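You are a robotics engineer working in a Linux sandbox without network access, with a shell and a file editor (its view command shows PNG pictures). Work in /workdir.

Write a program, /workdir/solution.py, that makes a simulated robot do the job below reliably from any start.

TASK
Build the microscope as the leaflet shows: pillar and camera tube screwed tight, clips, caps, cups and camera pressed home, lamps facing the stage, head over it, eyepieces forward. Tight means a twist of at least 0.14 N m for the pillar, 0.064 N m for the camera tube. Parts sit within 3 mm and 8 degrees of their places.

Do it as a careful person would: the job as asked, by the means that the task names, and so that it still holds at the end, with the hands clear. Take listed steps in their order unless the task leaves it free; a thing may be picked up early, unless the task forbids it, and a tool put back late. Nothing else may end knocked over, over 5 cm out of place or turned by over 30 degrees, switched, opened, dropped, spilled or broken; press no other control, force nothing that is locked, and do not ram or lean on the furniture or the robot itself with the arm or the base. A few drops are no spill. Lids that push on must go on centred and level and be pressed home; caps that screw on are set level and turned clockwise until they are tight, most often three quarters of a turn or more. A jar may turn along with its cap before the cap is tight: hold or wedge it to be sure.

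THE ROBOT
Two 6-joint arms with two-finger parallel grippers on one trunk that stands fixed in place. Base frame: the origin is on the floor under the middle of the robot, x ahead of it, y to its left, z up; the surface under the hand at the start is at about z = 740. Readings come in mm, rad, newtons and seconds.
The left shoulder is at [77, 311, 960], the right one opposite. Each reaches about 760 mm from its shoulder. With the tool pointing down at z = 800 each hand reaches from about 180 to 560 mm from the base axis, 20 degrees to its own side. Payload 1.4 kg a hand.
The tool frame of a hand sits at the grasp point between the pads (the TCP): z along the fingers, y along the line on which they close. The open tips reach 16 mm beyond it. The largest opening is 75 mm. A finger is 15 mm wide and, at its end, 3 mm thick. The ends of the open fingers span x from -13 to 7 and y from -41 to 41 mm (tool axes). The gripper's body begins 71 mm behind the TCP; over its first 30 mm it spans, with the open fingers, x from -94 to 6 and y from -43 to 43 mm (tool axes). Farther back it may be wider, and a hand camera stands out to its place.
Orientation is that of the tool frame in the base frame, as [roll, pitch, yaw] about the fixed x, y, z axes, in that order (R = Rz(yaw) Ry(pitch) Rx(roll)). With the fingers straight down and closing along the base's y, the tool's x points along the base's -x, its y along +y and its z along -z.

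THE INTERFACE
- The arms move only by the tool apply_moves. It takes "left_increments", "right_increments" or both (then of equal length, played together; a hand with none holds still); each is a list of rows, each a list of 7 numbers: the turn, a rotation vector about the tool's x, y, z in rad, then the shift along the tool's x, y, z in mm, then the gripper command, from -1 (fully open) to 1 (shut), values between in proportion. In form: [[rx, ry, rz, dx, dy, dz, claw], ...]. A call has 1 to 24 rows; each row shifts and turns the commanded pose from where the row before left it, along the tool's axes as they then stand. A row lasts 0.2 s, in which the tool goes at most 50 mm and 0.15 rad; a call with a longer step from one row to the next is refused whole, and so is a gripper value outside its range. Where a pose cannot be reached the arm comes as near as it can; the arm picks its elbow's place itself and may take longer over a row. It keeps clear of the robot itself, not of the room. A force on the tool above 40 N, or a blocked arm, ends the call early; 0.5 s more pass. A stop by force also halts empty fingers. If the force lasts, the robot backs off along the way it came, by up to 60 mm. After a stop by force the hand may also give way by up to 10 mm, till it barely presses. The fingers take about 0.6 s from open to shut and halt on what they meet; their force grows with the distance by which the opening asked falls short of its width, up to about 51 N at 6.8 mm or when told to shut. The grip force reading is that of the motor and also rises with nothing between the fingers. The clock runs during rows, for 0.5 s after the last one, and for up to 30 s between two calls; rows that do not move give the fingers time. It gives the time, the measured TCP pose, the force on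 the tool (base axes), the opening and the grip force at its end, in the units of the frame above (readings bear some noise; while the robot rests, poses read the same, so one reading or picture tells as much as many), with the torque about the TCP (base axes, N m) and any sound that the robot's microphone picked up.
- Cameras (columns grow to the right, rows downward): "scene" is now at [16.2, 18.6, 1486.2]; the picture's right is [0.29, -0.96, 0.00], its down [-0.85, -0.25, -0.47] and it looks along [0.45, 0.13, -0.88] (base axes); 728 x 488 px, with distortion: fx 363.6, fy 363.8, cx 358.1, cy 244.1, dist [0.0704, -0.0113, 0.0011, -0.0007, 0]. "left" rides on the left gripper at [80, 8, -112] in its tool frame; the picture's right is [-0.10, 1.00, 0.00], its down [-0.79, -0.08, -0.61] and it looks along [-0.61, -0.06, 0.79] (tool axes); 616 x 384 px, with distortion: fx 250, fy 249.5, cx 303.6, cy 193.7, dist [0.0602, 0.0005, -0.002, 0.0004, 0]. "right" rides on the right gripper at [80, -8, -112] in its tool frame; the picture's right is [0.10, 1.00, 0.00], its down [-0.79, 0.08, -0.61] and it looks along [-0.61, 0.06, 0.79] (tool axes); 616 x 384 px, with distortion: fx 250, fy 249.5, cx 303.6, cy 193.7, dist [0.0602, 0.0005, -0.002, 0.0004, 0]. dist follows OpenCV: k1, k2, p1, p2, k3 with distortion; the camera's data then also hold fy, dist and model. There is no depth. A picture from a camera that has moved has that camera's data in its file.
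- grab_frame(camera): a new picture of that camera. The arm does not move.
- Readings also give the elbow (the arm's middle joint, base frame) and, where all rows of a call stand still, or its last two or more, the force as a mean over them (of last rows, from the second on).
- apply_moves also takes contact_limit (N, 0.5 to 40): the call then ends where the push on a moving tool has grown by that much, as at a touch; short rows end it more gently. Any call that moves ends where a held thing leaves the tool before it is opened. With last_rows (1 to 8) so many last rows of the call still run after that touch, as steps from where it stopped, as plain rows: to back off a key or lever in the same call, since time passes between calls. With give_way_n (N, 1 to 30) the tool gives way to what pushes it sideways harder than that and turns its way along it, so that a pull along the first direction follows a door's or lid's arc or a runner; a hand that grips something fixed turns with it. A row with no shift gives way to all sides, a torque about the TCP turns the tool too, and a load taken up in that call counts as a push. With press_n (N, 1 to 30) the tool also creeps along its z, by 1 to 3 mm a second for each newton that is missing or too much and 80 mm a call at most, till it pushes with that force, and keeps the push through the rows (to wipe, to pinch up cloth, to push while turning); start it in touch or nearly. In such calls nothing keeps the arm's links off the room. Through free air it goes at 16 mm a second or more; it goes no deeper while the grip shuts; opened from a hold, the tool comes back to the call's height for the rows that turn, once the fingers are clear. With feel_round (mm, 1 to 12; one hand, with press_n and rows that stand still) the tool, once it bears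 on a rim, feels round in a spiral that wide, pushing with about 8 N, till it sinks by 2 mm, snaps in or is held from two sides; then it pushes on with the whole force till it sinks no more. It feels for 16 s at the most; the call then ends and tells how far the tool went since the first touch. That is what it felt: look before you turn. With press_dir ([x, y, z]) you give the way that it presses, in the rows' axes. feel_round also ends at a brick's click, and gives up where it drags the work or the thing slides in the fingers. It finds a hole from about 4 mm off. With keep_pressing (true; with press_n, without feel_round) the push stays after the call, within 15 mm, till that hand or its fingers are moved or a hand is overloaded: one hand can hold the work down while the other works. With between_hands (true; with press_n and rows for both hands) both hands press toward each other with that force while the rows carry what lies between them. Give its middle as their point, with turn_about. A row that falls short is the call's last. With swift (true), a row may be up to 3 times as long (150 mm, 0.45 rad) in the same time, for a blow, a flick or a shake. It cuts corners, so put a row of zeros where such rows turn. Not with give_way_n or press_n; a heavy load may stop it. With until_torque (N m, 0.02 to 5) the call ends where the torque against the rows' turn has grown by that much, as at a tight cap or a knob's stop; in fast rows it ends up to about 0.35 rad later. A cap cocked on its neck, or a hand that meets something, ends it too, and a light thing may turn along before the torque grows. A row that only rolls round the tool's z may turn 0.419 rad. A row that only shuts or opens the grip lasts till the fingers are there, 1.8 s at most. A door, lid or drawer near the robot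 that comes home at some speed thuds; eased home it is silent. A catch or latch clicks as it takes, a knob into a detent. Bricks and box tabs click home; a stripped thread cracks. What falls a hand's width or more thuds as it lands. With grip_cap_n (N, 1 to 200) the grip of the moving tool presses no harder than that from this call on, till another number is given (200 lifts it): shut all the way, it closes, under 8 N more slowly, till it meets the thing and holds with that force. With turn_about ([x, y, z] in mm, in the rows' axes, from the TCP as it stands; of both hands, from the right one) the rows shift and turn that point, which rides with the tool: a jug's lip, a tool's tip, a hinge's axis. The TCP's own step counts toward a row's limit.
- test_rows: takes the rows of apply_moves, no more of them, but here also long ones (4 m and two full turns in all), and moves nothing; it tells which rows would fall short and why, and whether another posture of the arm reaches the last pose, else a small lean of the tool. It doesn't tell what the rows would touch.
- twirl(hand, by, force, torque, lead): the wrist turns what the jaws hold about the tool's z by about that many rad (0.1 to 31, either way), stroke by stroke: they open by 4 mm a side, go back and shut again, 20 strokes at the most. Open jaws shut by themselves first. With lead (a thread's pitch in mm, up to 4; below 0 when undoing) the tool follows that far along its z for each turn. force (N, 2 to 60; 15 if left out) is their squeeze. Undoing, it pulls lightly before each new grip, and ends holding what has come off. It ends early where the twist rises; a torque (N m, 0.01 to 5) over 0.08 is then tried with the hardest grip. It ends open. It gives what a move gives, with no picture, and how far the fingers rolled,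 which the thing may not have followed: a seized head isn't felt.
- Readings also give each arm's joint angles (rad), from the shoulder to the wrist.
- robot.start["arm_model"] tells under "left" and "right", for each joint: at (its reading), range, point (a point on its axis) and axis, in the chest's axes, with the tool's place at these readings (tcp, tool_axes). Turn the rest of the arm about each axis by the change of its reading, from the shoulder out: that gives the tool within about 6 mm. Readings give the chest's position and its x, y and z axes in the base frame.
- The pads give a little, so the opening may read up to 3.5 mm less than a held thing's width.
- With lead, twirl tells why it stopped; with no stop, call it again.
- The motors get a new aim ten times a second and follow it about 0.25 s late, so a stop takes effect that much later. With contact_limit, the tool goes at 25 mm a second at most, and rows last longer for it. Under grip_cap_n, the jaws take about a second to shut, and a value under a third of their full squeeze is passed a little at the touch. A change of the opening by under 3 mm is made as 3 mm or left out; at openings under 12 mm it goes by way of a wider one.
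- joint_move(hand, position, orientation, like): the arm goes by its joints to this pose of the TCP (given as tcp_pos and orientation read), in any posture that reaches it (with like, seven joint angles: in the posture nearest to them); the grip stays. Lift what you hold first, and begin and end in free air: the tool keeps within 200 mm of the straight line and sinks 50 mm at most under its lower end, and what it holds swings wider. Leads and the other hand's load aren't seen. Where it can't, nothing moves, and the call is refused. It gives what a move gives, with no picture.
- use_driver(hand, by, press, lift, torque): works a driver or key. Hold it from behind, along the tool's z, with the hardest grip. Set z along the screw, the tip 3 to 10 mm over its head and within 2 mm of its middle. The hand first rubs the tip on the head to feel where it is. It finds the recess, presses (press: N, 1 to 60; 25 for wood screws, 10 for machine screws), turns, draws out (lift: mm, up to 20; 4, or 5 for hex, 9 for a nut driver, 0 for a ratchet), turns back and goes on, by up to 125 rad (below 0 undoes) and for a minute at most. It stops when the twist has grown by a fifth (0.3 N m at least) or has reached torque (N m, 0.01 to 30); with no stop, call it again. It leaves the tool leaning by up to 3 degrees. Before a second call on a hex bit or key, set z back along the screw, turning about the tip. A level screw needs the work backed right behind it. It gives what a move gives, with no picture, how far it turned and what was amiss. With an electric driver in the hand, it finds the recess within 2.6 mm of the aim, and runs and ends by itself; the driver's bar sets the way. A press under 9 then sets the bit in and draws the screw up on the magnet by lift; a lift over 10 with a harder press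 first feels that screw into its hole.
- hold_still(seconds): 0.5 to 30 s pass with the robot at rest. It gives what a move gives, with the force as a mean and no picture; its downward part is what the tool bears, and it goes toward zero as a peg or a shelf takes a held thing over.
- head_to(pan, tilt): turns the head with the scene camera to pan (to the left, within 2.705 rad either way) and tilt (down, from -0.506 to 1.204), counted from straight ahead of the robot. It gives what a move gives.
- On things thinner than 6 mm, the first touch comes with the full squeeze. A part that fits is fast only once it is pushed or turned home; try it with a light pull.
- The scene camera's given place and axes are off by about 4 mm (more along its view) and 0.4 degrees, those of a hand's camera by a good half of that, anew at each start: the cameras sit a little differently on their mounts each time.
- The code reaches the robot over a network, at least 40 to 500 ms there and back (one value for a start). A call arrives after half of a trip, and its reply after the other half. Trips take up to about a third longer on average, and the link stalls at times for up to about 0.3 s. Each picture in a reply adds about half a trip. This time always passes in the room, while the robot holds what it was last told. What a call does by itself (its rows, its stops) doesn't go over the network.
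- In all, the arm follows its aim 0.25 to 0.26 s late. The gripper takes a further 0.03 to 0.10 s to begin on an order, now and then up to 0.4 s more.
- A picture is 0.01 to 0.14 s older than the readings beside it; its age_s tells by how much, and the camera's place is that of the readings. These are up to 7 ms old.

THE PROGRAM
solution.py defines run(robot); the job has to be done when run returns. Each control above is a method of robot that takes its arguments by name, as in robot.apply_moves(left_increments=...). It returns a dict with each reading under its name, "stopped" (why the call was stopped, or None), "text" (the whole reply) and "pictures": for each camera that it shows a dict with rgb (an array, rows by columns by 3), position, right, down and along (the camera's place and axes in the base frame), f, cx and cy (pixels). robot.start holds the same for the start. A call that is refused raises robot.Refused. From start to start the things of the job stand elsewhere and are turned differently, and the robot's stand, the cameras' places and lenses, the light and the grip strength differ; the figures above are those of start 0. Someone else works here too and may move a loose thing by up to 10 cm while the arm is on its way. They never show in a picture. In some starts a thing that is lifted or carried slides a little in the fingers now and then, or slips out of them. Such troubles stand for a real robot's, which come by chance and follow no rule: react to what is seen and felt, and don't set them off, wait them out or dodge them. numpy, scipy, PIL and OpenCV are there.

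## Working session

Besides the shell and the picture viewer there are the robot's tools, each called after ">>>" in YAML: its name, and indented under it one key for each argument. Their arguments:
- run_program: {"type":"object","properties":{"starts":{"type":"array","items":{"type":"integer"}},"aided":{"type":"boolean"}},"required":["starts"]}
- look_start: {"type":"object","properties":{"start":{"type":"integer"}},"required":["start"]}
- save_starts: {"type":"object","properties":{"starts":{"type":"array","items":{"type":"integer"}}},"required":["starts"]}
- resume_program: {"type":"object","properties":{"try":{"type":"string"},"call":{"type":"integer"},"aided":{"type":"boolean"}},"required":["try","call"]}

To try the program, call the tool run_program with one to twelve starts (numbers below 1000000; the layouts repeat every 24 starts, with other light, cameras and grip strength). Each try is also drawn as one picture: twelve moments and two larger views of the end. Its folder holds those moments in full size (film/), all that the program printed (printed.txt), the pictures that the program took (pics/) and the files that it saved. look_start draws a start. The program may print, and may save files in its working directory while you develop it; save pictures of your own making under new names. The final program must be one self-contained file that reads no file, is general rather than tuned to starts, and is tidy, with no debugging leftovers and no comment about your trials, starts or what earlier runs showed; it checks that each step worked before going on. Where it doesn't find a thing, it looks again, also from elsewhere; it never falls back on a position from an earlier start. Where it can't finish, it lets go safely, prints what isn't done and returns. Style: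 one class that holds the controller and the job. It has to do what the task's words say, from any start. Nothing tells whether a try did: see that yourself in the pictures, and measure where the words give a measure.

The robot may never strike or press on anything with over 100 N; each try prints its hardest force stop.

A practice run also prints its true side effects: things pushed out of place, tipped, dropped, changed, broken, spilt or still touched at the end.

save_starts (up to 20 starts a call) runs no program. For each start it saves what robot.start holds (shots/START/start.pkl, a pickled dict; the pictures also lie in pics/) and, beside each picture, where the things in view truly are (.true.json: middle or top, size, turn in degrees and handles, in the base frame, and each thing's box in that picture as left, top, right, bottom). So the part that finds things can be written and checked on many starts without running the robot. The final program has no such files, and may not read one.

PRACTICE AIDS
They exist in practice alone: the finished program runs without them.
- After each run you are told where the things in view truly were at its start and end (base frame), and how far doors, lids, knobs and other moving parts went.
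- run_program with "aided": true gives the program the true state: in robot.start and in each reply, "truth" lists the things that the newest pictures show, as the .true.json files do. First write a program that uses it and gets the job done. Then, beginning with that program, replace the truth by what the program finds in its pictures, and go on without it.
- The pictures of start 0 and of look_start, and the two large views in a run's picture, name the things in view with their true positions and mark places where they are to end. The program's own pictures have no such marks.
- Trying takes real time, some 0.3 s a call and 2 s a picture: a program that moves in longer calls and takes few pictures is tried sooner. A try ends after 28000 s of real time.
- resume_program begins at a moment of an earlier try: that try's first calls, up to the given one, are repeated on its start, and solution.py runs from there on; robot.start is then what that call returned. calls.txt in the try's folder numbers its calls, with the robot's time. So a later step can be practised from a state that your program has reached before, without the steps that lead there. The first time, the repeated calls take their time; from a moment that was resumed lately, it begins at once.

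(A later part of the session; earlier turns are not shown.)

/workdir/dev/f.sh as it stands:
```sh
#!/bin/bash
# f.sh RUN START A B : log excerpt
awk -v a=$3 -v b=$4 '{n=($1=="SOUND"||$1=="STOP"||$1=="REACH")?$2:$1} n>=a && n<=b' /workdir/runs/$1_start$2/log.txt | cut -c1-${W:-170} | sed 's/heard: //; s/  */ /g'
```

```bash
cd /workdir; cat src/h_space.py
```

```text
# ---------------------------------------------------------------- free room, and the ways through it

FAR = 30.0
OTHER = {"left": "right", "right": "left"}
PARK = np.array([0, -0.7, 1.6, 0.3, 0, 0])
SIGHT = np.linspace([18, 0, -15], [70, 0, -115], 9)
PADDED = RADII + np.concatenate([np.clip((10 - BALLS[:, 2]) * 0.04, 0, 6), np.full(len(RADII) - len(BALLS), 10)])


class Space:
    """What one arm may run into. Postures are true joint angles, and a gap is never counted as more than FAR.

    For plans, the other arm is taken to be parked."""

    def __init__(self, belief, hand, without=(), parked=False):
        self.hand, self.foot, self.mat, self.floor, self.failed = hand, belief.foot(hand), belief.mat, belief.floor, belief.failed
        self.bend = belief.bend(hand, belief.read[hand])
        self.solids = [(thing.shape, belief.pose(thing)) for thing in belief.things
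                       if thing not in without and thing.holder != hand]
        self.solids += [(BENCH, frame([0, self.mat[0, 1], TABLE])), (TRUNK, np.eye(4))]
        other = OTHER[hand]
        self.other = apply(belief.foot(other), balls(other, PARK if parked else belief.posture(other), belief.width[other]))

    def postures(self, tools):
        return backward(self.hand, inverse(self.foot) @ tools)

    def tools(self, postures):
        return self.foot @ forward(self.hand, postures)

    def slack(self, postures):
        return slack(postures - self.bend)

    def gap(self, points, radii, solids=None):
        """The least gap between the surroundings and each row of balls."""
        gaps = np.minimum(points[..., 2] - self.floor, (self.mat[1] + 8 - points[..., :2]).min(-1)) - radii
        shape, gaps, points = gaps.shape, gaps.ravel(), points.reshape(-1, 3)
        radii = np.broadcast_to(radii, shape).ravel()
        low, high = points.min(0) - radii.max() - FAR, points.max(0) + radii.max() + FAR
        for solid, pose in self.solids if solids is None else solids:
            middle, reach = apply(pose, solid.middle), np.abs(pose[:3, :3]) @ (solid.high - solid.middle)
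            if (middle + reach > low).all() and (middle - reach < high).all():
                near = np.flatnonzero(points[:, 2] - radii < middle[2] + reach[2] + FAR)
                near = near[(np.abs(points[near] - middle) - reach).max(1) < radii[near] + FAR]
                gaps[near] = np.minimum(gaps[near], solid.distance((points[near] - pose[:3, 3]) @ pose[:3, :3]) - radii[near])
        near = np.flatnonzero(SIDE[self.hand] * points[:, 1] - radii < (SIDE[self.hand] * self.other[:, 1] + RADII).max() + FAR)
        if len(near):
            big = RADII > 12
            apart = cdist(points[near], self.other[big]) - RADII[big] - 15
            gaps[near] = np.minimum(gaps[near], apart.min(1) - radii[near])
        return np.minimum(gaps.reshape(shape), FAR)

    def clearance(self, postures, width, load=None):
        """The gaps that the fingertips leave, and those of the rest of the arm with its load (a shape and its pose)."""
        gaps = self.gap(apply(self.foot, balls(self.hand, postures, width)), PADDED)
        tips = np.flatnonzero(BALLS[:, 2] > -10)
        rest = np.delete(gaps, tips, -1).min(-1)
        if load is not None:
            rest = np.minimum(rest, self.gap(spread(self.tools(postures) @ load[1], load[0].sparse), 2).min(-1))
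        return gaps[..., tips].min(-1), rest

    def passable(self, start, end, width, load, margin, grace=0):
        """Whether the joints may go straight from one posture to another. Near the ends the margin shrinks to the gap
        that there is, which may then stay for a stretch of grace."""
        ends = self.tools(np.linspace(start, end, 6))
        far = np.linalg.norm(np.diff(ends[:, :3, 3], axis=0), axis=1).sum() + 150 * np.abs(end - start)[3:].max()
        share = np.linspace(0, 1, int(far / 20) + 3)
        gaps = np.minimum(*self.clearance(start + share[:, None] * (end - start), width, load))
        needed = gaps[[0, -1], None] + 0.1 * np.maximum(far * np.array([share, 1 - share]) - grace, 0)
        return (gaps >= np.minimum(margin, needed.min(0) - 1)).all()

    def route(self, start, end, width, load=None):
        """Postures that lead from one posture to another, or None."""
        if self.passable(start, end, width, load, 20):
            return [end]
        random, ends = np.random.default_rng(1), self.tools(np.array([start, end]))
        steps = (unit(random.normal(0, 1, (2, 14, 3)) + Z - ends[:, None, :3, 2]) * random.uniform(30, 150, (2, 14, 1)))
        steps[:, :3], steps[:, 3:5] = np.outer([40, 80, 140], [-0.3, 0, 1]), -ends[:, None, :3, 2] * [[40], [90]]
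        near = self.postures(frames(ends[:, None, :3, 3] + steps, ends[:, None, :3, :3])).reshape(-1, 6)
        share = random.uniform(0, 1, (300, 1))
        vias = start + share * (end - start)
        vias += random.uniform(0, 0.8, (300, 1)) * (PARK - vias) * [0.3, 1, 1, 1, 0.5, 0] + random.normal(0, 0.2, (300, 6))
        vias = np.vstack([near[self.slack(near) > 0.05], vias[self.slack(vias) > 0.1]])
        nodes = np.vstack([start, end, vias[np.minimum(*self.clearance(vias, width, load)) > 12][:90]])
        lengths = cdist(nodes * [3, 3, 2, 1, 1, 0.5], nodes * [3, 3, 2, 1, 1, 0.5]) + 0.3
        for margin, grace in ((20, 0), (9, 0), (9, 35)):
            graph, checked = lengths.copy(), set()
            for _ in range(250):
                cost, before = dijkstra(graph, indices=1, return_predecessors=True)
                if not np.isfinite(cost[0]):
                    break
                path = [0]
                while path[-1] != 1:
                    path.append(before[path[-1]])
                for a, b in zip(path, path[1:]):
                    if (a, b) not in checked and not self.passable(nodes[a], nodes[b], width, load, margin, grace):
                        graph[a, b] = graph[b, a] = np.inf
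                        break
                    checked.add((a, b))
                else:
                    return list(nodes[path[1:]])
        return None

    def access(self, grips, tools, out, spare, exact=True, graze=0.3, wary=1):
        """What it costs to take or leave a part at each row of tool poses, one for each of its grips, when the part
        leaves along out, the fingers open by spare and the margins round the gripper may be cut into by graze.
        Narrow gaps count wary times."""
        costs, open_ = np.full(tools.shape[:2], np.inf), tools[..., 2, 2] < 0.2
        tools, which = tools[open_], np.nonzero(open_)[1]
        widths = np.broadcast_to(np.minimum(grips.widths + spare, 75), open_.shape)[open_]
        stages = np.stack([tools, tools @ frame(-35 * Z), frames(tools[:, :3, 3] + out, tools[:, :3, :3])], 1)
        postures = self.postures(stages)
        room = self.slack(postures).min(1)
        cost = np.where(room > 0.045 - 0.02 * graze, grips.costs[which] + 0.12 / np.maximum(room, 0.01), np.inf)
        cost += 3 * np.maximum(1.15 - postures[:, 0, 2], 0)
        for failed in self.failed:
            cost += 3 * np.maximum(1 - np.linalg.norm((tools - failed) * [1, 1, 1, 0.02], axis=(1, 2)), 0)
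        good = np.flatnonzero(np.isfinite(cost))
        if len(good):
            low = (spread(tools[good], BALLS[:, :3])[..., 2] - PADDED[:len(BALLS)]).min(1)
            cost[good[low < TABLE - graze]] = np.inf
        for stage in range(3 if exact else 0):
            good = np.flatnonzero(np.isfinite(cost))
            if len(good):
                tips, rest = self.clearance(postures[good, stage], widths[good])
                squeeze = 1.5 * wary / (np.maximum(rest, -0.8) + 1.5) + 1 / (np.maximum(tips, -0.5) + 1.5)
                cost[good] += np.where((tips > -graze) & (rest > 0.5 - 2 * graze), squeeze * (1 if stage == 0 else 0.4), np.inf)
        good = np.flatnonzero(np.isfinite(cost) & exact)
        if len(good):
            caught = self.clearance(postures[good, 0], grips.widths[which[good]])[1]
            cost[good] += np.where(caught > 0.5 - 2 * graze, 0.3 * np.maximum(2 - caught, 0), np.inf)
            cost[good] += np.clip(-self.gap(spread(tools[good], SIGHT), 8, self.solids[:-2]).min(1) / 6, 0, 1.5)
        costs[open_] = cost
        return costs


class Stop:
    """A pose that a part may be taken from or left at, with its twins and what each grip of each hand costs there.

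    With skews, the fingers may come at the part turned by so much about the vertical; it swings in as they shut."""

    def __init__(self, kind, poses, out, cost=0.0, seated=False, skews=(0,), wary=1):
        self.grips, self.out, self.cost, self.seated, self.wary, self.exact = Grips.of(kind), out, cost, seated, wary, False
        self.poses, self.skews = np.repeat(poses, len(skews), 0), np.tile(skews, len(poses))
        self.spares = np.minimum(self.grips.spares, 7 if seated else 14) + 30 * np.abs(self.skews)[:, None]

    def tools(self, twins=slice(None)):
        tools, turns = self.poses[twins, None] @ self.grips.tools, spin(2, self.skews[twins])[..., None, :, :]
        points = spread(self.poses[twins], self.grips.points)
        return frames(points - (turns @ points[..., None])[..., 0], turns) @ tools if self.skews.any() else tools

    def rate(self, spaces, exact, graze=0.3):
        costs = np.hstack([space.access(self.grips, self.tools(), self.out, self.spares, exact, graze, self.wary) for space in spaces])
        costs += 8 * np.abs(self.skews)[:, None] + np.where(np.tile(self.grips.weak, len(spaces)) & self.seated, np.inf, 0)
        self.exact, self.twin, self.costs = exact, costs.argmin(0), costs.min(0) + (0 if exact else 0.9)


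class Leg:
    """One hand takes a part at one stop and leaves it at the next. The tool's pose as it comes (take), once the part
    has lined up (grip) and the pinched point count from the part, whose pose is this one at first and goal at last."""

    def __init__(self, hand, grip, pose, start, twin, end, end_twin):
        grips, own = start.grips, inverse(pose) @ start.poses[twin]
        self.hand, self.start, self.end, self.width, self.spare = hand, start, end, grips.widths[grip], start.spares[twin, grip]
        self.take, self.grip = inverse(pose) @ start.tools([twin])[0, grip], own @ grips.tools[grip]
        self.point, self.goal = apply(own, grips.points[grip]), end.poses[end_twin] @ inverse(own)


def free_spots(belief, part, clear):
    """Places on the mat with the most room round them, spread over what the arms reach and away from points to keep clear."""
    low, high = belief.mat
    grid = np.mgrid[max(low[0] + 45, 240):600:20, low[1] + 60:high[1] - 60:20].reshape(2, -1).T
    room = np.full(len(grid), 140.0)
    for thing in belief.things:
        if thing is not part:
            room = np.minimum(room, cdist(grid, apply(belief.pose(thing), thing.shape.cloud[::3])[:, :2]).min(1))
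    for point in clear:
        room[np.linalg.norm(grid - point[:2], axis=1) < 150] = 0
    if part.holder is None:
        room[np.linalg.norm(grid - apply(part.pose, part.shape.middle)[:2], axis=1) < 35] = 0
    room -= np.hypot(*(part.shape.high - part.shape.middle)[:2]) if part.kind not in ("lamp", "clip") else part.shape.radius
    room = np.minimum(room, np.minimum(high[1] - grid[:, 1], 200) - 70)
    spots = []
    for wish in ((380, 0), (300, 0), (460, 0), (380, 130), (380, -130), (400, 300), (400, -300), (300, 200), (300, -200)):
        merit = np.where(room > 10, np.minimum(room, 70) - 0.3 * np.linalg.norm(grid - wish, axis=1), -np.inf)
        for spot in spots:
            merit[np.linalg.norm(grid - spot, axis=1) < 45] = -np.inf
        if np.isfinite(merit.max()):
            spots.append(grid[merit.argmax()])
    return spots


def table_stops(belief, part, clear=()):
    """The ways to lay a part on free places of the mat: as is usual for it, or as it lies now."""
    ups, now = RESTS[part.kind], resting(part.kind, belief.pose(part)[2, :3])[2, :3]
    if all(abs(now[2] - up[2]) > 0.3 if part.kind in ROUND else angle(now, resting(part.kind, up)[2, :3]) > 0.5 for up in ups):
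        ups = ups + [now]
    return [Stop(part.kind, twins(part.kind, resting(part.kind, up, spot, yaw)), 25 * Z, 1.5, wary=3)
            for spot in free_spots(belief, part, clear) for up in ups
            for yaw in np.arange(1 if part.kind in ROUND and up is Z else 12) * 4 * STEP]


def last_resorts(belief, part):
    """Ways to leave a held part just over the mat that suit the grip as it is; the lower it then lies the better."""
    stops, spots = [], free_spots(belief, part, ())
    for tilt in np.arange(-3, 3) * 12 * DEG:
        tool = frame(axes=spin(1, math.pi + tilt))
        pose = tool @ part.pose
        pose = shifted(pose, -apply(pose, part.shape.centre) * [1, 1, 0])
        low = min(apply(pose, part.shape.cloud)[:, 2].min(), (apply(tool, BALLS[:, :3])[:, 2] - PADDED[:len(BALLS)]).min())
        poses = [frames([*spot, TABLE - low], spin(2, np.arange(12) * 4 * STEP)) @ pose for spot in spots]
        stops += [Stop(part.kind, there, 25 * Z, 0.5 * (apply(pose, part.shape.centre)[2] - low)) for there in poses]
    return stops


def seat_stops(belief, part, seat):
    """The seat as a stop; a part that swivels there may also be put in turned, at a cost."""
    pose = belief.pose(seat.parent) @ seat.pose @ frame(seat.drop * Z)
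    out = pose[:3, 2] * (seat.entry + 12)
    if seat.kind not in SWIVELS:
        return [Stop(seat.kind, about_z(pose, np.arange(24) * 2 * STEP) if seat.kind in ROUND else twins(seat.kind, pose), out, 0, True)]
    stops, space = [], Space(belief, "left", [part, seat.parent], True)
    for yaw in np.arange(-11, 13) * 2 * STEP:
        sweep = about_z(pose, np.linspace(0, yaw, int(abs(yaw) / STEP) + 1))
        above = SHAPES[seat.kind].sparse[SHAPES[seat.kind].sparse[:, 2] > 1]
        gaps = space.gap(spread(sweep, above), 0).min(1)
        if gaps.min() >= min(gaps[0] - 0.3, 3):
            stops.append(Stop(seat.kind, sweep[-1:], out, 1.5 + abs(yaw) if yaw else 0, True))
    return stops


def plan(belief, part, goals, hands=tuple(SIDE)):
    """The cheapest way of a part to one of these stops, over the table where need be. Gives its cost and its legs."""
    kind, count = part.kind, len(Grips.of(part.kind).tools)
    spaces, pose = [Space(belief, hand, [part], True) for hand in hands], belief.pose(part)
    stops, best = [None] + goals, (np.inf, [])
    for stop in stops[1:]:
        stop.rate(spaces, False)
    for by_table, skewed in ((False, False), (True, False), (True, True)):
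        if skewed or not by_table:
            skews = np.arange(-4, 5) * 10 * DEG if skewed and not (kind in ROUND and abs(pose[2, 2]) > 0.7) else (0,)
            stops[0] = Stop(kind, twins(kind, pose), Z * (45 if kind == "head" else 25), skews=skews)
            stops[0].rate([Space(belief, hand, (), True) for hand in hands] if skewed else spaces, True, 1.2)
        else:
            for stop in table_stops(belief, part):
                stop.rate(spaces, False)
                stops.append(stop)
        while True:
            costs, fees = np.array([stop.costs for stop in stops]), np.array([stop.cost for stop in stops])
            final = np.array([stop in goals for stop in stops])
            total, trails = np.where(np.arange(len(stops)) == 0, 0, np.inf), [[] for _ in stops]
            for _ in range(4 if by_table else 1):
                holding = np.where(final, np.inf, total)[:, None] + costs
                reached = holding.min(0) + costs + fees[:, None]
                trails = [trails[holding[:, grip].argmin()] + [(holding[:, grip].argmin(), grip, i)]
                          if reached[i, grip] < total[i] else trails[i] for i, grip in enumerate(reached.argmin(1))]
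                total = np.minimum(total, reached.min(1))
            end = np.where(final, total, np.inf).argmin()
            unsure = [stops[i] for _, _, i in trails[end] if not stops[i].exact]
            if not unsure:
                break
            unsure[-1].rate(spaces, True)
        if final[end] and total[end] < best[0]:
            best = total[end], [Leg(hands[grip // count], grip % count, stops[a].poses[0] if a else pose, stops[a], stops[a].twin[grip],
                                    stops[b], stops[b].twin[grip]) for a, grip, b in trails[end]]
        if best[0] < (12 if by_table else 6):
            break
    return best


def neighbours(belief, part):
    """The loose parts within a gripper's width of a part, nearest first; those within a finger's; those in its way up."""
    gaps, upon, pose = {}, [], belief.pose(part)
    for thing in belief.of(*HANDLES):
        if thing is not part and thing.holder is None and not thing.lost:
            cloud = apply(thing.pose, thing.shape.cloud)
            gaps[thing] = part.shape.distance(apply(inverse(pose), cloud)).min()
            if gaps[thing] < 20 and any(part.shape.distance(apply(inverse(pose), cloud - h * Z)).min() < min(gaps[thing], 0) - 1
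                                        for h in range(2, 22, 2)):
                upon.append(thing)
    return *(sorted((thing for thing in gaps if gaps[thing] < most), key=gaps.get) for most in (100, 18)), upon


def best_drag(belief, part, leg):
    """The tool poses along which a leg's grip best slides a heavy part over the mat to where it can be taken firmly; or None."""
    pose, grips, space = belief.pose(part), Grips.of(part.kind), Space(belief, leg.hand, [part], True)
    start, inward = pose @ leg.take @ inverse(leg.grip), unit((shoulder(leg.hand) - pose[:3, 3]) * [1, 1, 0])
    drags = np.mgrid[-75:76:15, 0:161:20, -45:46:15].reshape(3, -1).T * [DEG, 1, DEG]

    def slid(chosen, shares):
        way, far, yaw = chosen.T[..., None]
        return frames(start[:3, 3] + (far * shares)[..., None] * (spin(2, way) @ inward), spin(2, yaw * shares) @ start[:3, :3])

    poses = slid(drags, np.linspace(0, 1, 7))
    postures = space.postures(np.concatenate([poses @ leg.grip, poses[:, -1:] @ leg.grip @ frame(-35 * Z)], 1))
    kept = np.union1d(0, np.flatnonzero(space.slack(postures).min(1) > 0.02))
    drags, poses, arm = drags[kept], poses[kept], np.minimum(*space.clearance(postures[kept], leg.width + leg.spare))
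    space.floor -= FAR
    room = space.gap(spread(poses, part.shape.sparse), 0).min(2)
    free = np.flatnonzero((arm.min(1) > min(arm[0, 0] - 1, 8)) & (room.min(1) > min(room[0, 0] - 1, 10)))
    costs = space.access(grips, np.vstack([pose[None], poses[free, -1]])[:, None] @ grips.tools, 45 * Z, 14, False)
    costs = np.minimum((costs + 4 * (grips.widths < 50)).min(1), 30)
    gains = costs[0] - costs[1:] - np.abs(drags[free]) @ [0, 0.005, 1] - 0.05 * (FAR - room[free, -1])
    return slid(drags[free[gains.argmax()]], np.linspace(0, 1, 19)) @ leg.grip if gains.max(initial=0) > 1.5 else None


def best_goal(belief, part, stops):
    """The cost, the stop and the pose at which a held part is best left, with the grip as it truly is."""
    space, tool = Space(belief, part.holder), inverse(part.pose)
    grip = SimpleNamespace(costs=np.zeros(1), widths=np.array([belief.width[part.holder] + 1]))
    best = (np.inf, None, None)
    for stop in stops:
        poses = stop.poses
        if part.kind in ROUND and len(poses) == 2:
            poses = about_z(poses[0], np.arange(48) * STEP)
            poses = poses[np.abs((poses @ tool)[:, 2, 1]) < 0.3]
        if len(poses):
            costs = space.access(grip, (poses @ tool)[:, None], stop.out, 7, graze=1.8)[:, 0] + stop.cost
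            if costs.min() < best[0]:
                best = costs.min(), stop, poses[costs.argmin()]
    return best


def swung(belief, part, turns):
    """The move in the room of a seated part that turns by one angle about its own axis and by another with its bearer."""
    move = np.eye(4)
    for thing, turn in zip((part, part.holder), turns):
        move = turned(move, turn * belief.pose(thing)[:3, 2], belief.pose(thing)[:3, 3])
    return move


def best_stroke(belief, part, turns):
    """The grip that best turns a seated part and its bearer by these angles, or by as much of them as one stroke can.

    Gives a leg and the share of the angles that the stroke does; or None."""
    pose, grips, count = belief.pose(part), Grips.of(part.kind), max(math.ceil(np.abs(turns * [1, 2]).max() / STEP - 1e-6), 1)
    if part.kind in ROUND:
        starts = about_z(pose, np.arange(48) * math.copysign(STEP, turns[0]))
        cases, rows = [(starts, [part])], (np.arange(48)[:, None] + np.arange(count + 1)) % 48
    else:
        starts, rows, riders = pose[None], np.arange(count + 1)[None], [part]
        for _ in range(2):
            riders += [thing for thing in belief.things if thing.holder in riders]
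        own, whole = (np.array([swung(belief, part, share * turns * way) @ pose for share in np.linspace(0, 1, count + 1)])
                      for way in ([1, 0], [1, 1]))
        cases = [(starts, [part]), (own, riders)] + [(whole, riders + [part.holder])] * bool(turns[1])
    stop, lean, wary = Stop(part.kind, starts, np.zeros(3)), 1 + grips.tools[:, 2, 2], {"head": 6, "lamp": 2}.get(part.kind, 1)
    for spare in (14, 8):
        stop.spares[:], best = np.minimum(grips.spares, spare), (np.inf,)
        for hand in SIDE:
            costs = functools.reduce(np.maximum, (Space(belief, hand, without, True).access(
                grips, poses[:, None] @ grips.tools, np.zeros(3), stop.spares[0], wary=wary) for poses, without in cases))
            costs = np.maximum.accumulate(costs[rows], 1)[:, 1:] + 2 * lean + 2.5 * count / np.arange(1, count + 1)[:, None]
            best = min(best, (costs.min(), hand, *np.unravel_index(costs.argmin(), costs.shape)))
        if len(best) > 1:
            _, hand, twin, length, grip = best
            return Leg(hand, grip, pose, stop, twin, stop, twin), (length + 1) / count
    return None


def best_stamp(belief, part, hands=tuple(SIDE)):
    """The hand and the tool's pose, in a seated part's frame, that bring both fingertips to bear on its top; or None."""
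    height, width = TOPS[part.kind]
    tilts = np.repeat(np.arange(-8, 6) * STEP, 24)
    axes = spin(2, np.tile(np.arange(24) * 2 * STEP, 14)) @ spin(1, math.pi + tilts)
    corners = np.column_stack([np.clip(2.2 - 80 * tilts, -7, 7.5), 0 * tilts, 16.2 + 0 * tilts])
    tools = frames(height * Z - (axes @ corners[..., None])[..., 0], axes)
    stamps = SimpleNamespace(widths=np.full(len(tools), width), costs=2 * tilts ** 2)
    pose = belief.pose(part)
    spots = frames([(0, 0, 0), *(45 * way + 4 * Z for way in (X, Y, -X, -Y) if part.kind == "plate")], np.eye(3))
    costs = np.array([Space(belief, hand, [part], True).access(stamps, pose @ spots[:, None] @ tools, 12 * pose[:3, 2], 0).max(0)
                      for hand in hands])
    which, best = np.unravel_index(costs.argmin(), costs.shape)
    return (hands[which], tools[best]) if np.isfinite(costs.min()) else None
```

```bash
cd /workdir; dev/f.sh 045 184 1130 1330 | grep -v "review\|find \|retrace" | head -70; echo ======; dev/f.sh 045 186 1540 1640 | grep -v "find \|retrace" | head -60
```

```text
1139 grasp cap [0.4 -0.5 -0.6|0.3 0.1 -0.0] 25.00 26.00
1141 held 0.77 25.00
1145 held None 25.00
1150 watch (None 0.76) (None None 0.62 0.84) [-0.8 -2.2 11.9] ~[1.2 0.3 0.6] t1/1 y-143.0 z940.0
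1154 poised [0. 0.] [0.3 -0.3 1.4|0.2 -0.2 -0.0]
1156 dipped 7.20 [-0.4 0.2 1.7]
1157 push 3 [0.1 1. 0.5] [ 2.3 -1.3 6.3]
1158 push 7 [ 0.5 1.3 -0.2] [-6.9 1.8 4.7]
1160 watch (None 0.83) (None None 0.58 0.85) [0.5 0.8 1.3] ~[ 1.1 0.2 -0.1] t0/0 y-143.0 z930.0
1163 push 6.00 [0.9 1.1 0.7] [-1.3 -0.3 8.4]
1164 push 9.00 [0.6 1.5 0.9] [-4.4 1.8 9. ]
 SOUND 1165 snap snap
1165 push 12.00 [0.7 1.4 0.6] [ 0.8 -0.5 12. ]
1166 push 4 [-0.1 -0.5 -0.2] [-4.2 1.2 1.8]
1169 confirm cap None [-0. 0. 0.] tilt 0.00 yaw 0.00 ~[ 0.3 -0.5 -0.2] t0/0 y-82.0 z849.0
1172 confirm cap None [0. 0. 0.] tilt 0.00 yaw 0.00 ~[ 0.3 -0.5 -0.2] t0/0 y-82.0 z849.0
1175 confirm cap 0.73 [0.3 0.2 0.3] tilt 0.25 yaw 0.00 ~[ 0.4 -0.4 -0.2] t0/0 y-82.0 z849.0
1175 == DONE cap 
1175 == SAVED cap clock 2435 cpu 256 real 2929
1175 plan head 14.27 ((right 63.78) (left 74.92))
1195 grasp head [1.5 1.0 0.2|0.1 -0.8 0.1] 62.60 61.50
1200 MOVED head 0.13 0.36 [2.4 2.4 -4.1|7.7 5.7 8.8]
1200 held 0.41 62.50
1231 MOVED head 0.22 0.55 [-0.7 -3.2 -13.3|-31.0 -0.1 1.7]
1231 held 0.70 62.50
1238 down [1.0 2.7 1.1|1.1 0.3 0.2]
1242 TROUBLE the head could not be laid down flat
1244 SEARCH False (head)
1255 SEARCHED () MB 572
1255 == SAVED search clock 2564 cpu 267 real 3113
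1255 plan head inf ()
1255 room eyepiece 1
1268 grasp eyepiece [-0.2 0.6 0.1|0.3 0.6 0.1] 27.70 29.00
1270 held 0.73 27.70
1274 held 0.64 27.70
1277 down [-3.0 -0.4 -0.8|0.1 0.4 -0.2]
1280 plan head inf ()
1280 room camera 1
1292 grasp camera [0.3 0.1 -0.6|0.2 0.2 0.2] 37.30 38.00
1294 held 0.79 37.30
1299 held 0.74 37.30
1303 down [-1.1 1.1 -0.3|0.2 -0.0 0.2]
1306 plan head inf ()
1306 room tube 1
1318 grasp tube [0.6 0.5 0.2|0.1 -0.1 -0.0] 29.20 30.00
1320 held 0.82 29.20
1325 held 0.77 29.20
1328 down [-1.5 0.0 0.0|-0.1 0.2 0.1]
======
1540 grasp cup [-0.3 0.5 0.4|0.2 0.1 -0.3] 21.60 32.90
1542 review right (None) ~[ 0.3 -2.3 -1.4] t2/1 y35.0 z769.0
1542 held None 21.40
1545 review right (0.86 0.81) ~[-0. -0.3 -0. ] t29/31 y-69.0 z940.0
1545 held 0.86 30.90
1550 watch (0.78 0.80) (0.79 0.69 0.53 0.82) [-2.2 0.1 16.2] ~[-0.1 -0.2 0.6] t29/27 y90.0 z976.0
1552 poised [0. 0.] [0.3 -0.2 0.0|0.1 -0.0 0.2]
1555 dipped 4.60 [-0.5 -0.8 2.7]
1556 push 3 [-3.4 0.8 2.2] [-1.3 0.9 3.7]
1557 push 7 [-4.9 2.1 2.4] [-2.6 0.3 4.6]
1559 watch (0.86 0.66) (0.81 0.68 0.81 0.82) [ 1. -0.8 2.3] ~[-0.4 -0.2 0.9] t29/28 y90.0 z964.0
1562 push 6.00 [0. 1.3 1.2] [-4.4 -2.8 4.5]
1563 push 9.00 [-2.8 1.8 -0.9] [-4.6 -2.7 7. ]
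1564 push 12.00 [-3.7 2.1 -1. ] [-6.4 -5.8 5.4]
 SOUND 1565 snap snap
1565 push 15.00 [-6.6 3.9 -1.4] [-3.1 0.6 7.4]
1566 push 4 [-6.1 4.5 -0.5] [3.2 5.1 2. ]
1570 confirm cup 0.85 [-0.1 0. 0.3] tilt 4.09 yaw 0.00 ~[ 0.4 -1.4 -0.5] t29/31 y-78.0 z941.0
1570 == DONE cup 
1570 == SAVED cup clock 3244 cpu 250 real 4513
1570 plan cup 16.92 ((right 52.50) (left 66.27))
1574 review scene (None)
1575 review right (0.86) ~[ 320.3 -385.7 -216.5] t1/31 y89.0 z963.0
1577 review right (0.86) ~[ 320.3 -385.8 -216.5] t1/31 y89.0 z963.0
1589 grasp cup [-2.1 0.1 -3.6|-0.2 1.0 -0.2] 0.00 32.90
1591 TROUBLE the cup is not in the grip
1594 SEARCH False (cup)
1605 SEARCHED (cup[ 346. -388. -216.]) MB 588
1605 == SAVED search clock 3320 cpu 256 real 4600
1605 plan cup inf ()
1605 TROUBLE no hand reaches the cup and its seat
1605 SEARCH True (cup)
```

```bash
cd /workdir/dev; ./f.sh 045 184 1175 1256 | grep -v "find "; ls ../runs/045_start184/seen | sort -n | awk '{n=$1+0} n>1175&&n<1256' | tr '\n' ' '; echo; grep -n "cup" ../runs/045_start186/log.txt | head -12 | cut -c1-200; ls ../runs/045_start186/seen | sort -n | awk '{n=$1+0} n>1570&&n<1606' | tr '\n' ' '; S=330 C=4 python show.py 045_start186 '1574:cup*3' '1575:cup*3' '1577:cup*3' 1577 
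```

```text
1175 confirm cap 0.73 [0.3 0.2 0.3] tilt 0.25 yaw 0.00 ~[ 0.4 -0.4 -0.2] t0/0 y-82.0 z849.0
1175 == DONE cap 
1175 == SAVED cap clock 2435 cpu 256 real 2929
1175 plan head 14.27 ((right 63.78) (left 74.92))
1181 review scene (0.86)
1182 review right (0.46) ~[ 0.2 -1.7 0.4] t90/90 y-136.0 z782.0
1189 review right (0.40) ~[ 0.2 -1.7 0.4] t90/90 y-136.0 z782.0
1195 grasp head [1.5 1.0 0.2|0.1 -0.8 0.1] 62.60 61.50
1200 MOVED head 0.13 0.36 [2.4 2.4 -4.1|7.7 5.7 8.8]
1200 review right (0.41) ~[-5.1 -1.4 4.5] t100/109 y-169.0 z811.0
1200 held 0.41 62.50
1230 review scene (0.35)
1231 MOVED head 0.22 0.55 [-0.7 -3.2 -13.3|-31.0 -0.1 1.7]
1231 review right (0.70) ~[-1.8 -1.7 1.7] t171/171 y-31.0 z814.0
1231 held 0.70 62.50
1238 down [1.0 2.7 1.1|1.1 0.3 0.2]
1242 review right (0.45) ~[ 1.1 -5.6 6.2] t152/159 y-21.0 z789.0
1242 TROUBLE the head could not be laid down flat
1244 SEARCH False (head)
1255 SEARCHED () MB 572
1255 == SAVED search clock 2564 cpu 267 real 3113
1255 plan head inf ()
1255 room eyepiece 1
1181.pkl 1182.pkl 1189.pkl 1200.pkl 1230.pkl 1231.pkl 1242.pkl 1245.pkl 1248.pkl 1250.pkl 1252.pkl 1255.pkl 
1:3 SEARCH True (base wide tray small tray head arm pillar sleeve camera plate filter tube eyepiece eyepiece cup cup cap lamp lamp clip clip)
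15:45 find cup 1.15 1.26 True True
16:45 find cup 1.15 1.17 True True
645:1529 plan cup 1.39 ((right 58.50))
649:1540 grasp cup [-0.3 0.5 0.4|0.2 0.1 -0.3] 21.60 32.90
666:1570 confirm cup 0.85 [-0.1  0.   0.3] tilt 4.09 yaw 0.00 ~[ 0.4 -1.4 -0.5] t29/31 y-78.0 z941.0
667:1570 == DONE cup 
668:1570 == SAVED cup clock 3244 cpu 250 real 4513
669:1570 plan cup 16.92 ((right 52.50) (left 66.27))
673:1589 grasp cup [-2.1 0.1 -3.6|-0.2 1.0 -0.2] 0.00 32.90
674:1591 TROUBLE the cup is not in the grip
675:1594 SEARCH False (cup)
1574.pkl 1575.pkl 1577.pkl 1595.pkl 1598.pkl 1600.pkl 1602.pkl 1605.pkl 
```

View /workdir/tmp/m.png

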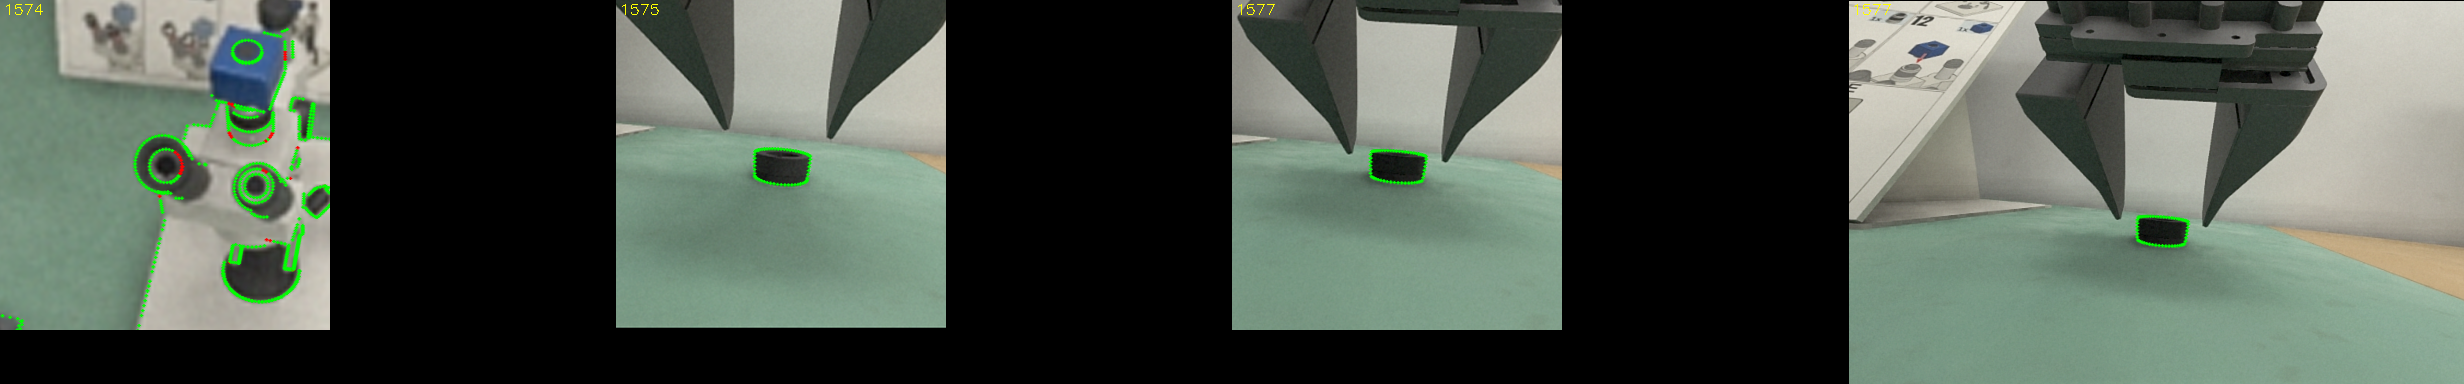

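```bash
cd /workdir/dev; sed -n 1,112p ../src/g_grips.py; cat t60.py | head -12; grep -n '"cup"' ../src/c_parts.py | cut -c1-250; grep -n "^BALLS\|^CORNERS" -A4 ../src/*.py | cut -c1-200
```

```text
# ---------------------------------------------------------------- how the parts are held, and where they go

ROUND = {"filter", "plate", "pillar", "sleeve", "cap", "tube", "eyepiece", "cup"}
SWIVELS = {"clip", "lamp", "arm", "head"}
STEP = 7.5 * DEG
TIP, PAD = [(2.2, 14), (5, 13.7)], [(2, 11), (0, 5), (-4, 0)]
CORNERS = np.array([(7.5, 0, 16.2), (2.2, 0, 16.2), (-7, 0, 16.2)])


def around(point, width, cost, depths, count=1, axis=Z):
    """Handles across a round piece, in so many directions; the point may be given by its height on the part's axis.

    A depth is the x and z of a point of the pads, or the way up of a part that is taken with the fingertips on the table."""
    point = np.array(point) if np.ndim(point) else point * Z
    return [(point, rot(2 * math.pi * i / count * axis) @ cross(axis, X), width, cost, depths) for i in range(count)]


def across(point, closing, width, cost, depths=PAD):
    return [(np.array(point), way * closing, width, cost, depths) for way in (1, -1)]


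HANDLES = {
    "filter": around(1.5, 40, 0, [Z]),
    "plate": around(2.5, 60, 0, [Z]),
    "clip": around(9.5, 10.8, 0, TIP, 24) + around(11.7, 10.8, 0, TIP, 24) + around(5, 10.8, 0.5, TIP, 12)
    + across((0, -13, 3), Z, 1, 1, TIP) + across((0, -28, 3), Z, 1, 1.2, TIP)
    + [h for z in range(9, 18) for h in across(z * Z, Y, 10.8, -0.8, [X, -X])] + across(3 * Z, Z, 22.5, 1.5, [X, -X]),
    "lamp": around(13.5, 14.6, 0, TIP, 24) + around(8.5, 14.6, 0, [(2.2, 15)], 24)
    + [h for i in range(6) for h in across((0, -26.6, 52.6), spin(0, 32 * DEG) @ spin(1, 30 * DEG * i) @ Z, 17, 2.5 if i else 1.5, TIP)]
    + around(35, 4.8, 1.2, TIP, 24),
    "pillar": around(70, 22, 0.2, PAD[1:]) + around(100, 22, 0, PAD[1:]) + around(130, 22, 0.1, PAD[1:]),
    "sleeve": around(45, 32, 0, PAD[1:]) + around(58, 32, 0.1, PAD[:2]),
    "arm": around(34, 44.4, 0.2, PAD, 24) + around(22, 44.4, 0.2, PAD[1:], 24) + across((0, -39.4, 28), X, 64, 0.3)
    + [h for a in range(-90, 91, 45) for h in across(rot(a * DEG * Z) @ [0, -30.6, 10] - 105.5 * Y, rot(a * DEG * Z) @ Y, 7.2, 3, PAD[:1])],
    "cap": around(7.5, 26, 0, TIP + PAD[:1]) + around(10, 26, 0.5, TIP),
    "head": [h for y, z, cost in ((-9, 44, 0), (-3, 46, 0.2), (7, 47, 0.7), (18, 48, 1.5), (4, 37, 0.5)) for h in across((0, y, z), X, 56, cost)]
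    + around(17, 61.5, 1.5, PAD[:2], 24) + around(-11, 50, 5, PAD[:2], 24)
    + [h for x in (-1, 1) for h in across((37 * x, -38.5, 42), Y, 36, 2) + across((37 * x, -40, 43.2), Z, 26.5, 2)
       + around([28 * x, -56.4, 82.7] - 12 * TUBE_AXIS, 30, 7, PAD[:2], 12, TUBE_AXIS)],
    "tube": around(17, 30, 0, PAD) + around(25, 30, 0.1, PAD[:2]) + around(9, 30, 0.5, PAD[:1]),
    "camera": around(22, 38, 0, PAD) + around(29, 38, 0.1, TIP + PAD[:2]),
    "eyepiece": around(13, 29, 0, PAD) + around(18, 29, 0.3, TIP),
    "cup": around(8, 32.9, 0, TIP + PAD[:1]) + around(9.5, 32.9, 2, [(2.2, 19)]) + around(8.5, 32.9, 4, [(2.2, 23)]),
}
TOPS = {"plate": (5, 0), "filter": (3, 12), "clip": (14.2, 0), "cap": (16, 8), "camera": (36, 18), "cup": (13.5, 26)}


class Grips:
    """The ways to pinch one kind of part: the tool's pose in the part's frame, the pinched point, width and cost,
    and by how much the fingers open beyond that width to come at it."""

    def __init__(self, kind):
        found, shape = [], SHAPES[kind]
        for point, closing, width, cost, depths in HANDLES[kind]:
            for tilt in np.arange(-24, 24) * STEP:
                down = rot(tilt * closing) @ unit(cross(closing, cross(closing, Z if abs(closing[2]) < 0.99 else X)))
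                axes = np.column_stack([cross(closing, down), closing, down])
                for x, z in depths if len(depths[0]) == 2 else self.flush(shape, axes, point, depths):
                    found.append((frame(point - axes @ [x, 0, z], axes), point, width, cost + 0.02 * max(z - 5, 0)))
        tools, points, widths, costs = (np.array(column, float) for column in zip(*found))
        if kind == "clip":
            post = spread(np.linalg.inv(tools), np.outer(np.arange(0.1, 13.2, 0.2), Z))
            bite = 0.2 * ((np.abs(post[..., 0]) < 7.2) & (post[..., 2] < 16.2)).sum(1)
            costs += 0.8 * np.maximum(5.5 - bite, 0) * (widths > 5)
        kept = self.room(shape, tools, widths) > -0.3
        tools, points, widths, costs, spares = tools[kept], points[kept], widths[kept], costs[kept], np.array([7, 10, 14])
        room = np.array([np.minimum(*(self.room(shape, tools @ frame(-back * Z), np.minimum(widths + spare, 75)) for back in (0, 12)))
                         for spare in spares])
        room = np.minimum(np.minimum.accumulate(np.where(room < spares[:, None] / 2 - 0.6, room, 4)), 3.5)
        risk = np.where(room > 0.3, 3 / (np.abs(room) + 0.5) - 0.75, np.inf) + 0.06 * (14 - spares[:, None])
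        kept = np.isfinite(risk.min(0))
        self.tools, self.points, self.widths = tools[kept], points[kept], widths[kept]
        self.costs, self.spares = (costs + risk.min(0))[kept], spares[risk.argmin(0)][kept]
        self.weak = ((self.points - self.tools[:, :3, 3]) * self.tools[:, :3, 2]).sum(1) > 17

    @staticmethod
    def room(shape, tools, widths):
        """The least gap between a shape and the gripper at each of these poses and openings."""
        inside = spread(tools, BALLS[:, :3] + widths[:, None, None] * BALLS[:, 4:] * Y)
        gaps = np.array([shape.distance(points) for points in inside.swapaxes(0, 1)]).T
        return (gaps - BALLS[:, 3] - 4.3 * (BALLS[:, 2] < -60)).min(1)

    @staticmethod
    def flush(shape, axes, point, ups):
        """The points of the pads that take a part so that the fingers end level with its underside."""
        for up in ups:
            if up @ axes[:, 2] < -0.6:
                corner = min(CORNERS, key=lambda corner: up @ axes @ corner + 1e-3 * abs(corner[0] - 2))
                yield (corner + (((point - shape.cloud) @ up).max() - 0.8) * up @ axes)[::2]

    @classmethod
    @functools.cache
    def of(cls, kind):
        return cls(kind)


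def about_z(pose, angles):
    return pose @ frames(np.zeros(3), spin(2, angles))


def twins(kind, pose):
    """The poses that a part may be taken to have when it has this one, as far as they are of use for a grip."""
    if kind not in ROUND:
        return about_z(pose, np.arange(4 if kind == "camera" else 1) * math.pi / 2)
    if abs(pose[2, 2]) > 0.7:
        return about_z(pose, np.arange(24) * 2 * STEP)
    return about_z(pose, math.atan2(pose[2, 1], pose[2, 0]) + np.array([0, math.pi]))


class Seat:
    """Where a part goes on another and how it is made fast.

from show import *
def state(st,k=0):
    run=rundir(st); ns=sorted(int(os.path.basename(f)[6:-4]) for f in glob.glob(run+'/state_*.pkl')); return undump(f'{run}/state_{ns[k]}.pkl')[1]
if __name__=='__main__':
  d=state('035_start4'); B=d['belief']; base=B.of('base')[0]; print(base.pose[:3,3])
  for seat in leaflet_steps()[3]:
    seat.parent=base; part=B.of('lamp')[0]; spaces=[Space(B,h,[part],True) for h in SIDE]; print('seat',(B.pose(base)@seat.pose)[:3,3]); g=Grips.of('lamp'); N=len(g.tools)
    for stop in seat_stops(B,part,seat):
        stop.rate(spaces,False); c0=stop.costs.min(); stop.rate(spaces,True); i=stop.costs.argmin()
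        y=rotvec(inverse(B.pose(base)@seat.pose)@stop.poses[0])[2]/DEG
        print('%4.0f %.1f %.1f n%d %s'%(y,c0,stop.costs.min(),np.isfinite(stop.costs).sum(),'LR'[i//N]),g.points[i%N],'%.0f'%(angle((stop.poses[0]@g.tools[i%N])[:3,2],-Z)/DEG),end=' | ')
    print()
69:    "cup": Shape(lathe([(r, z, BLACK) for r, z in ((12.4, 0), (15.8, 0), (16.9, 13.5), (12.4, 13.5), (10, 6), (12.4, 5),
../src/e_kinematics.py:118:BALLS = gripper_balls()
../src/e_kinematics.py-119-LINK_BALLS = [(1, 0.6, 42), (1, 1.0, 48), (2, 0.25, 46), (2, 0.5, 40), (2, 0.75, 38), (2, 1.0, 44), (3, 0.5, 42)]
../src/e_kinematics.py-120-RADII = np.concatenate([BALLS[:, 3], [r for _, _, r in LINK_BALLS], [42]])
../src/e_kinematics.py-121-
../src/e_kinematics.py-122-
--
../src/g_grips.py:7:CORNERS = np.array([(7.5, 0, 16.2), (2.2, 0, 16.2), (-7, 0, 16.2)])
../src/g_grips.py-8-
../src/g_grips.py-9-
../src/g_grips.py-10-def around(point, width, cost, depths, count=1, axis=Z):
../src/g_grips.py-11-    """Handles across a round piece, in so many directions; the point may be given by its height on the part's axis.
```

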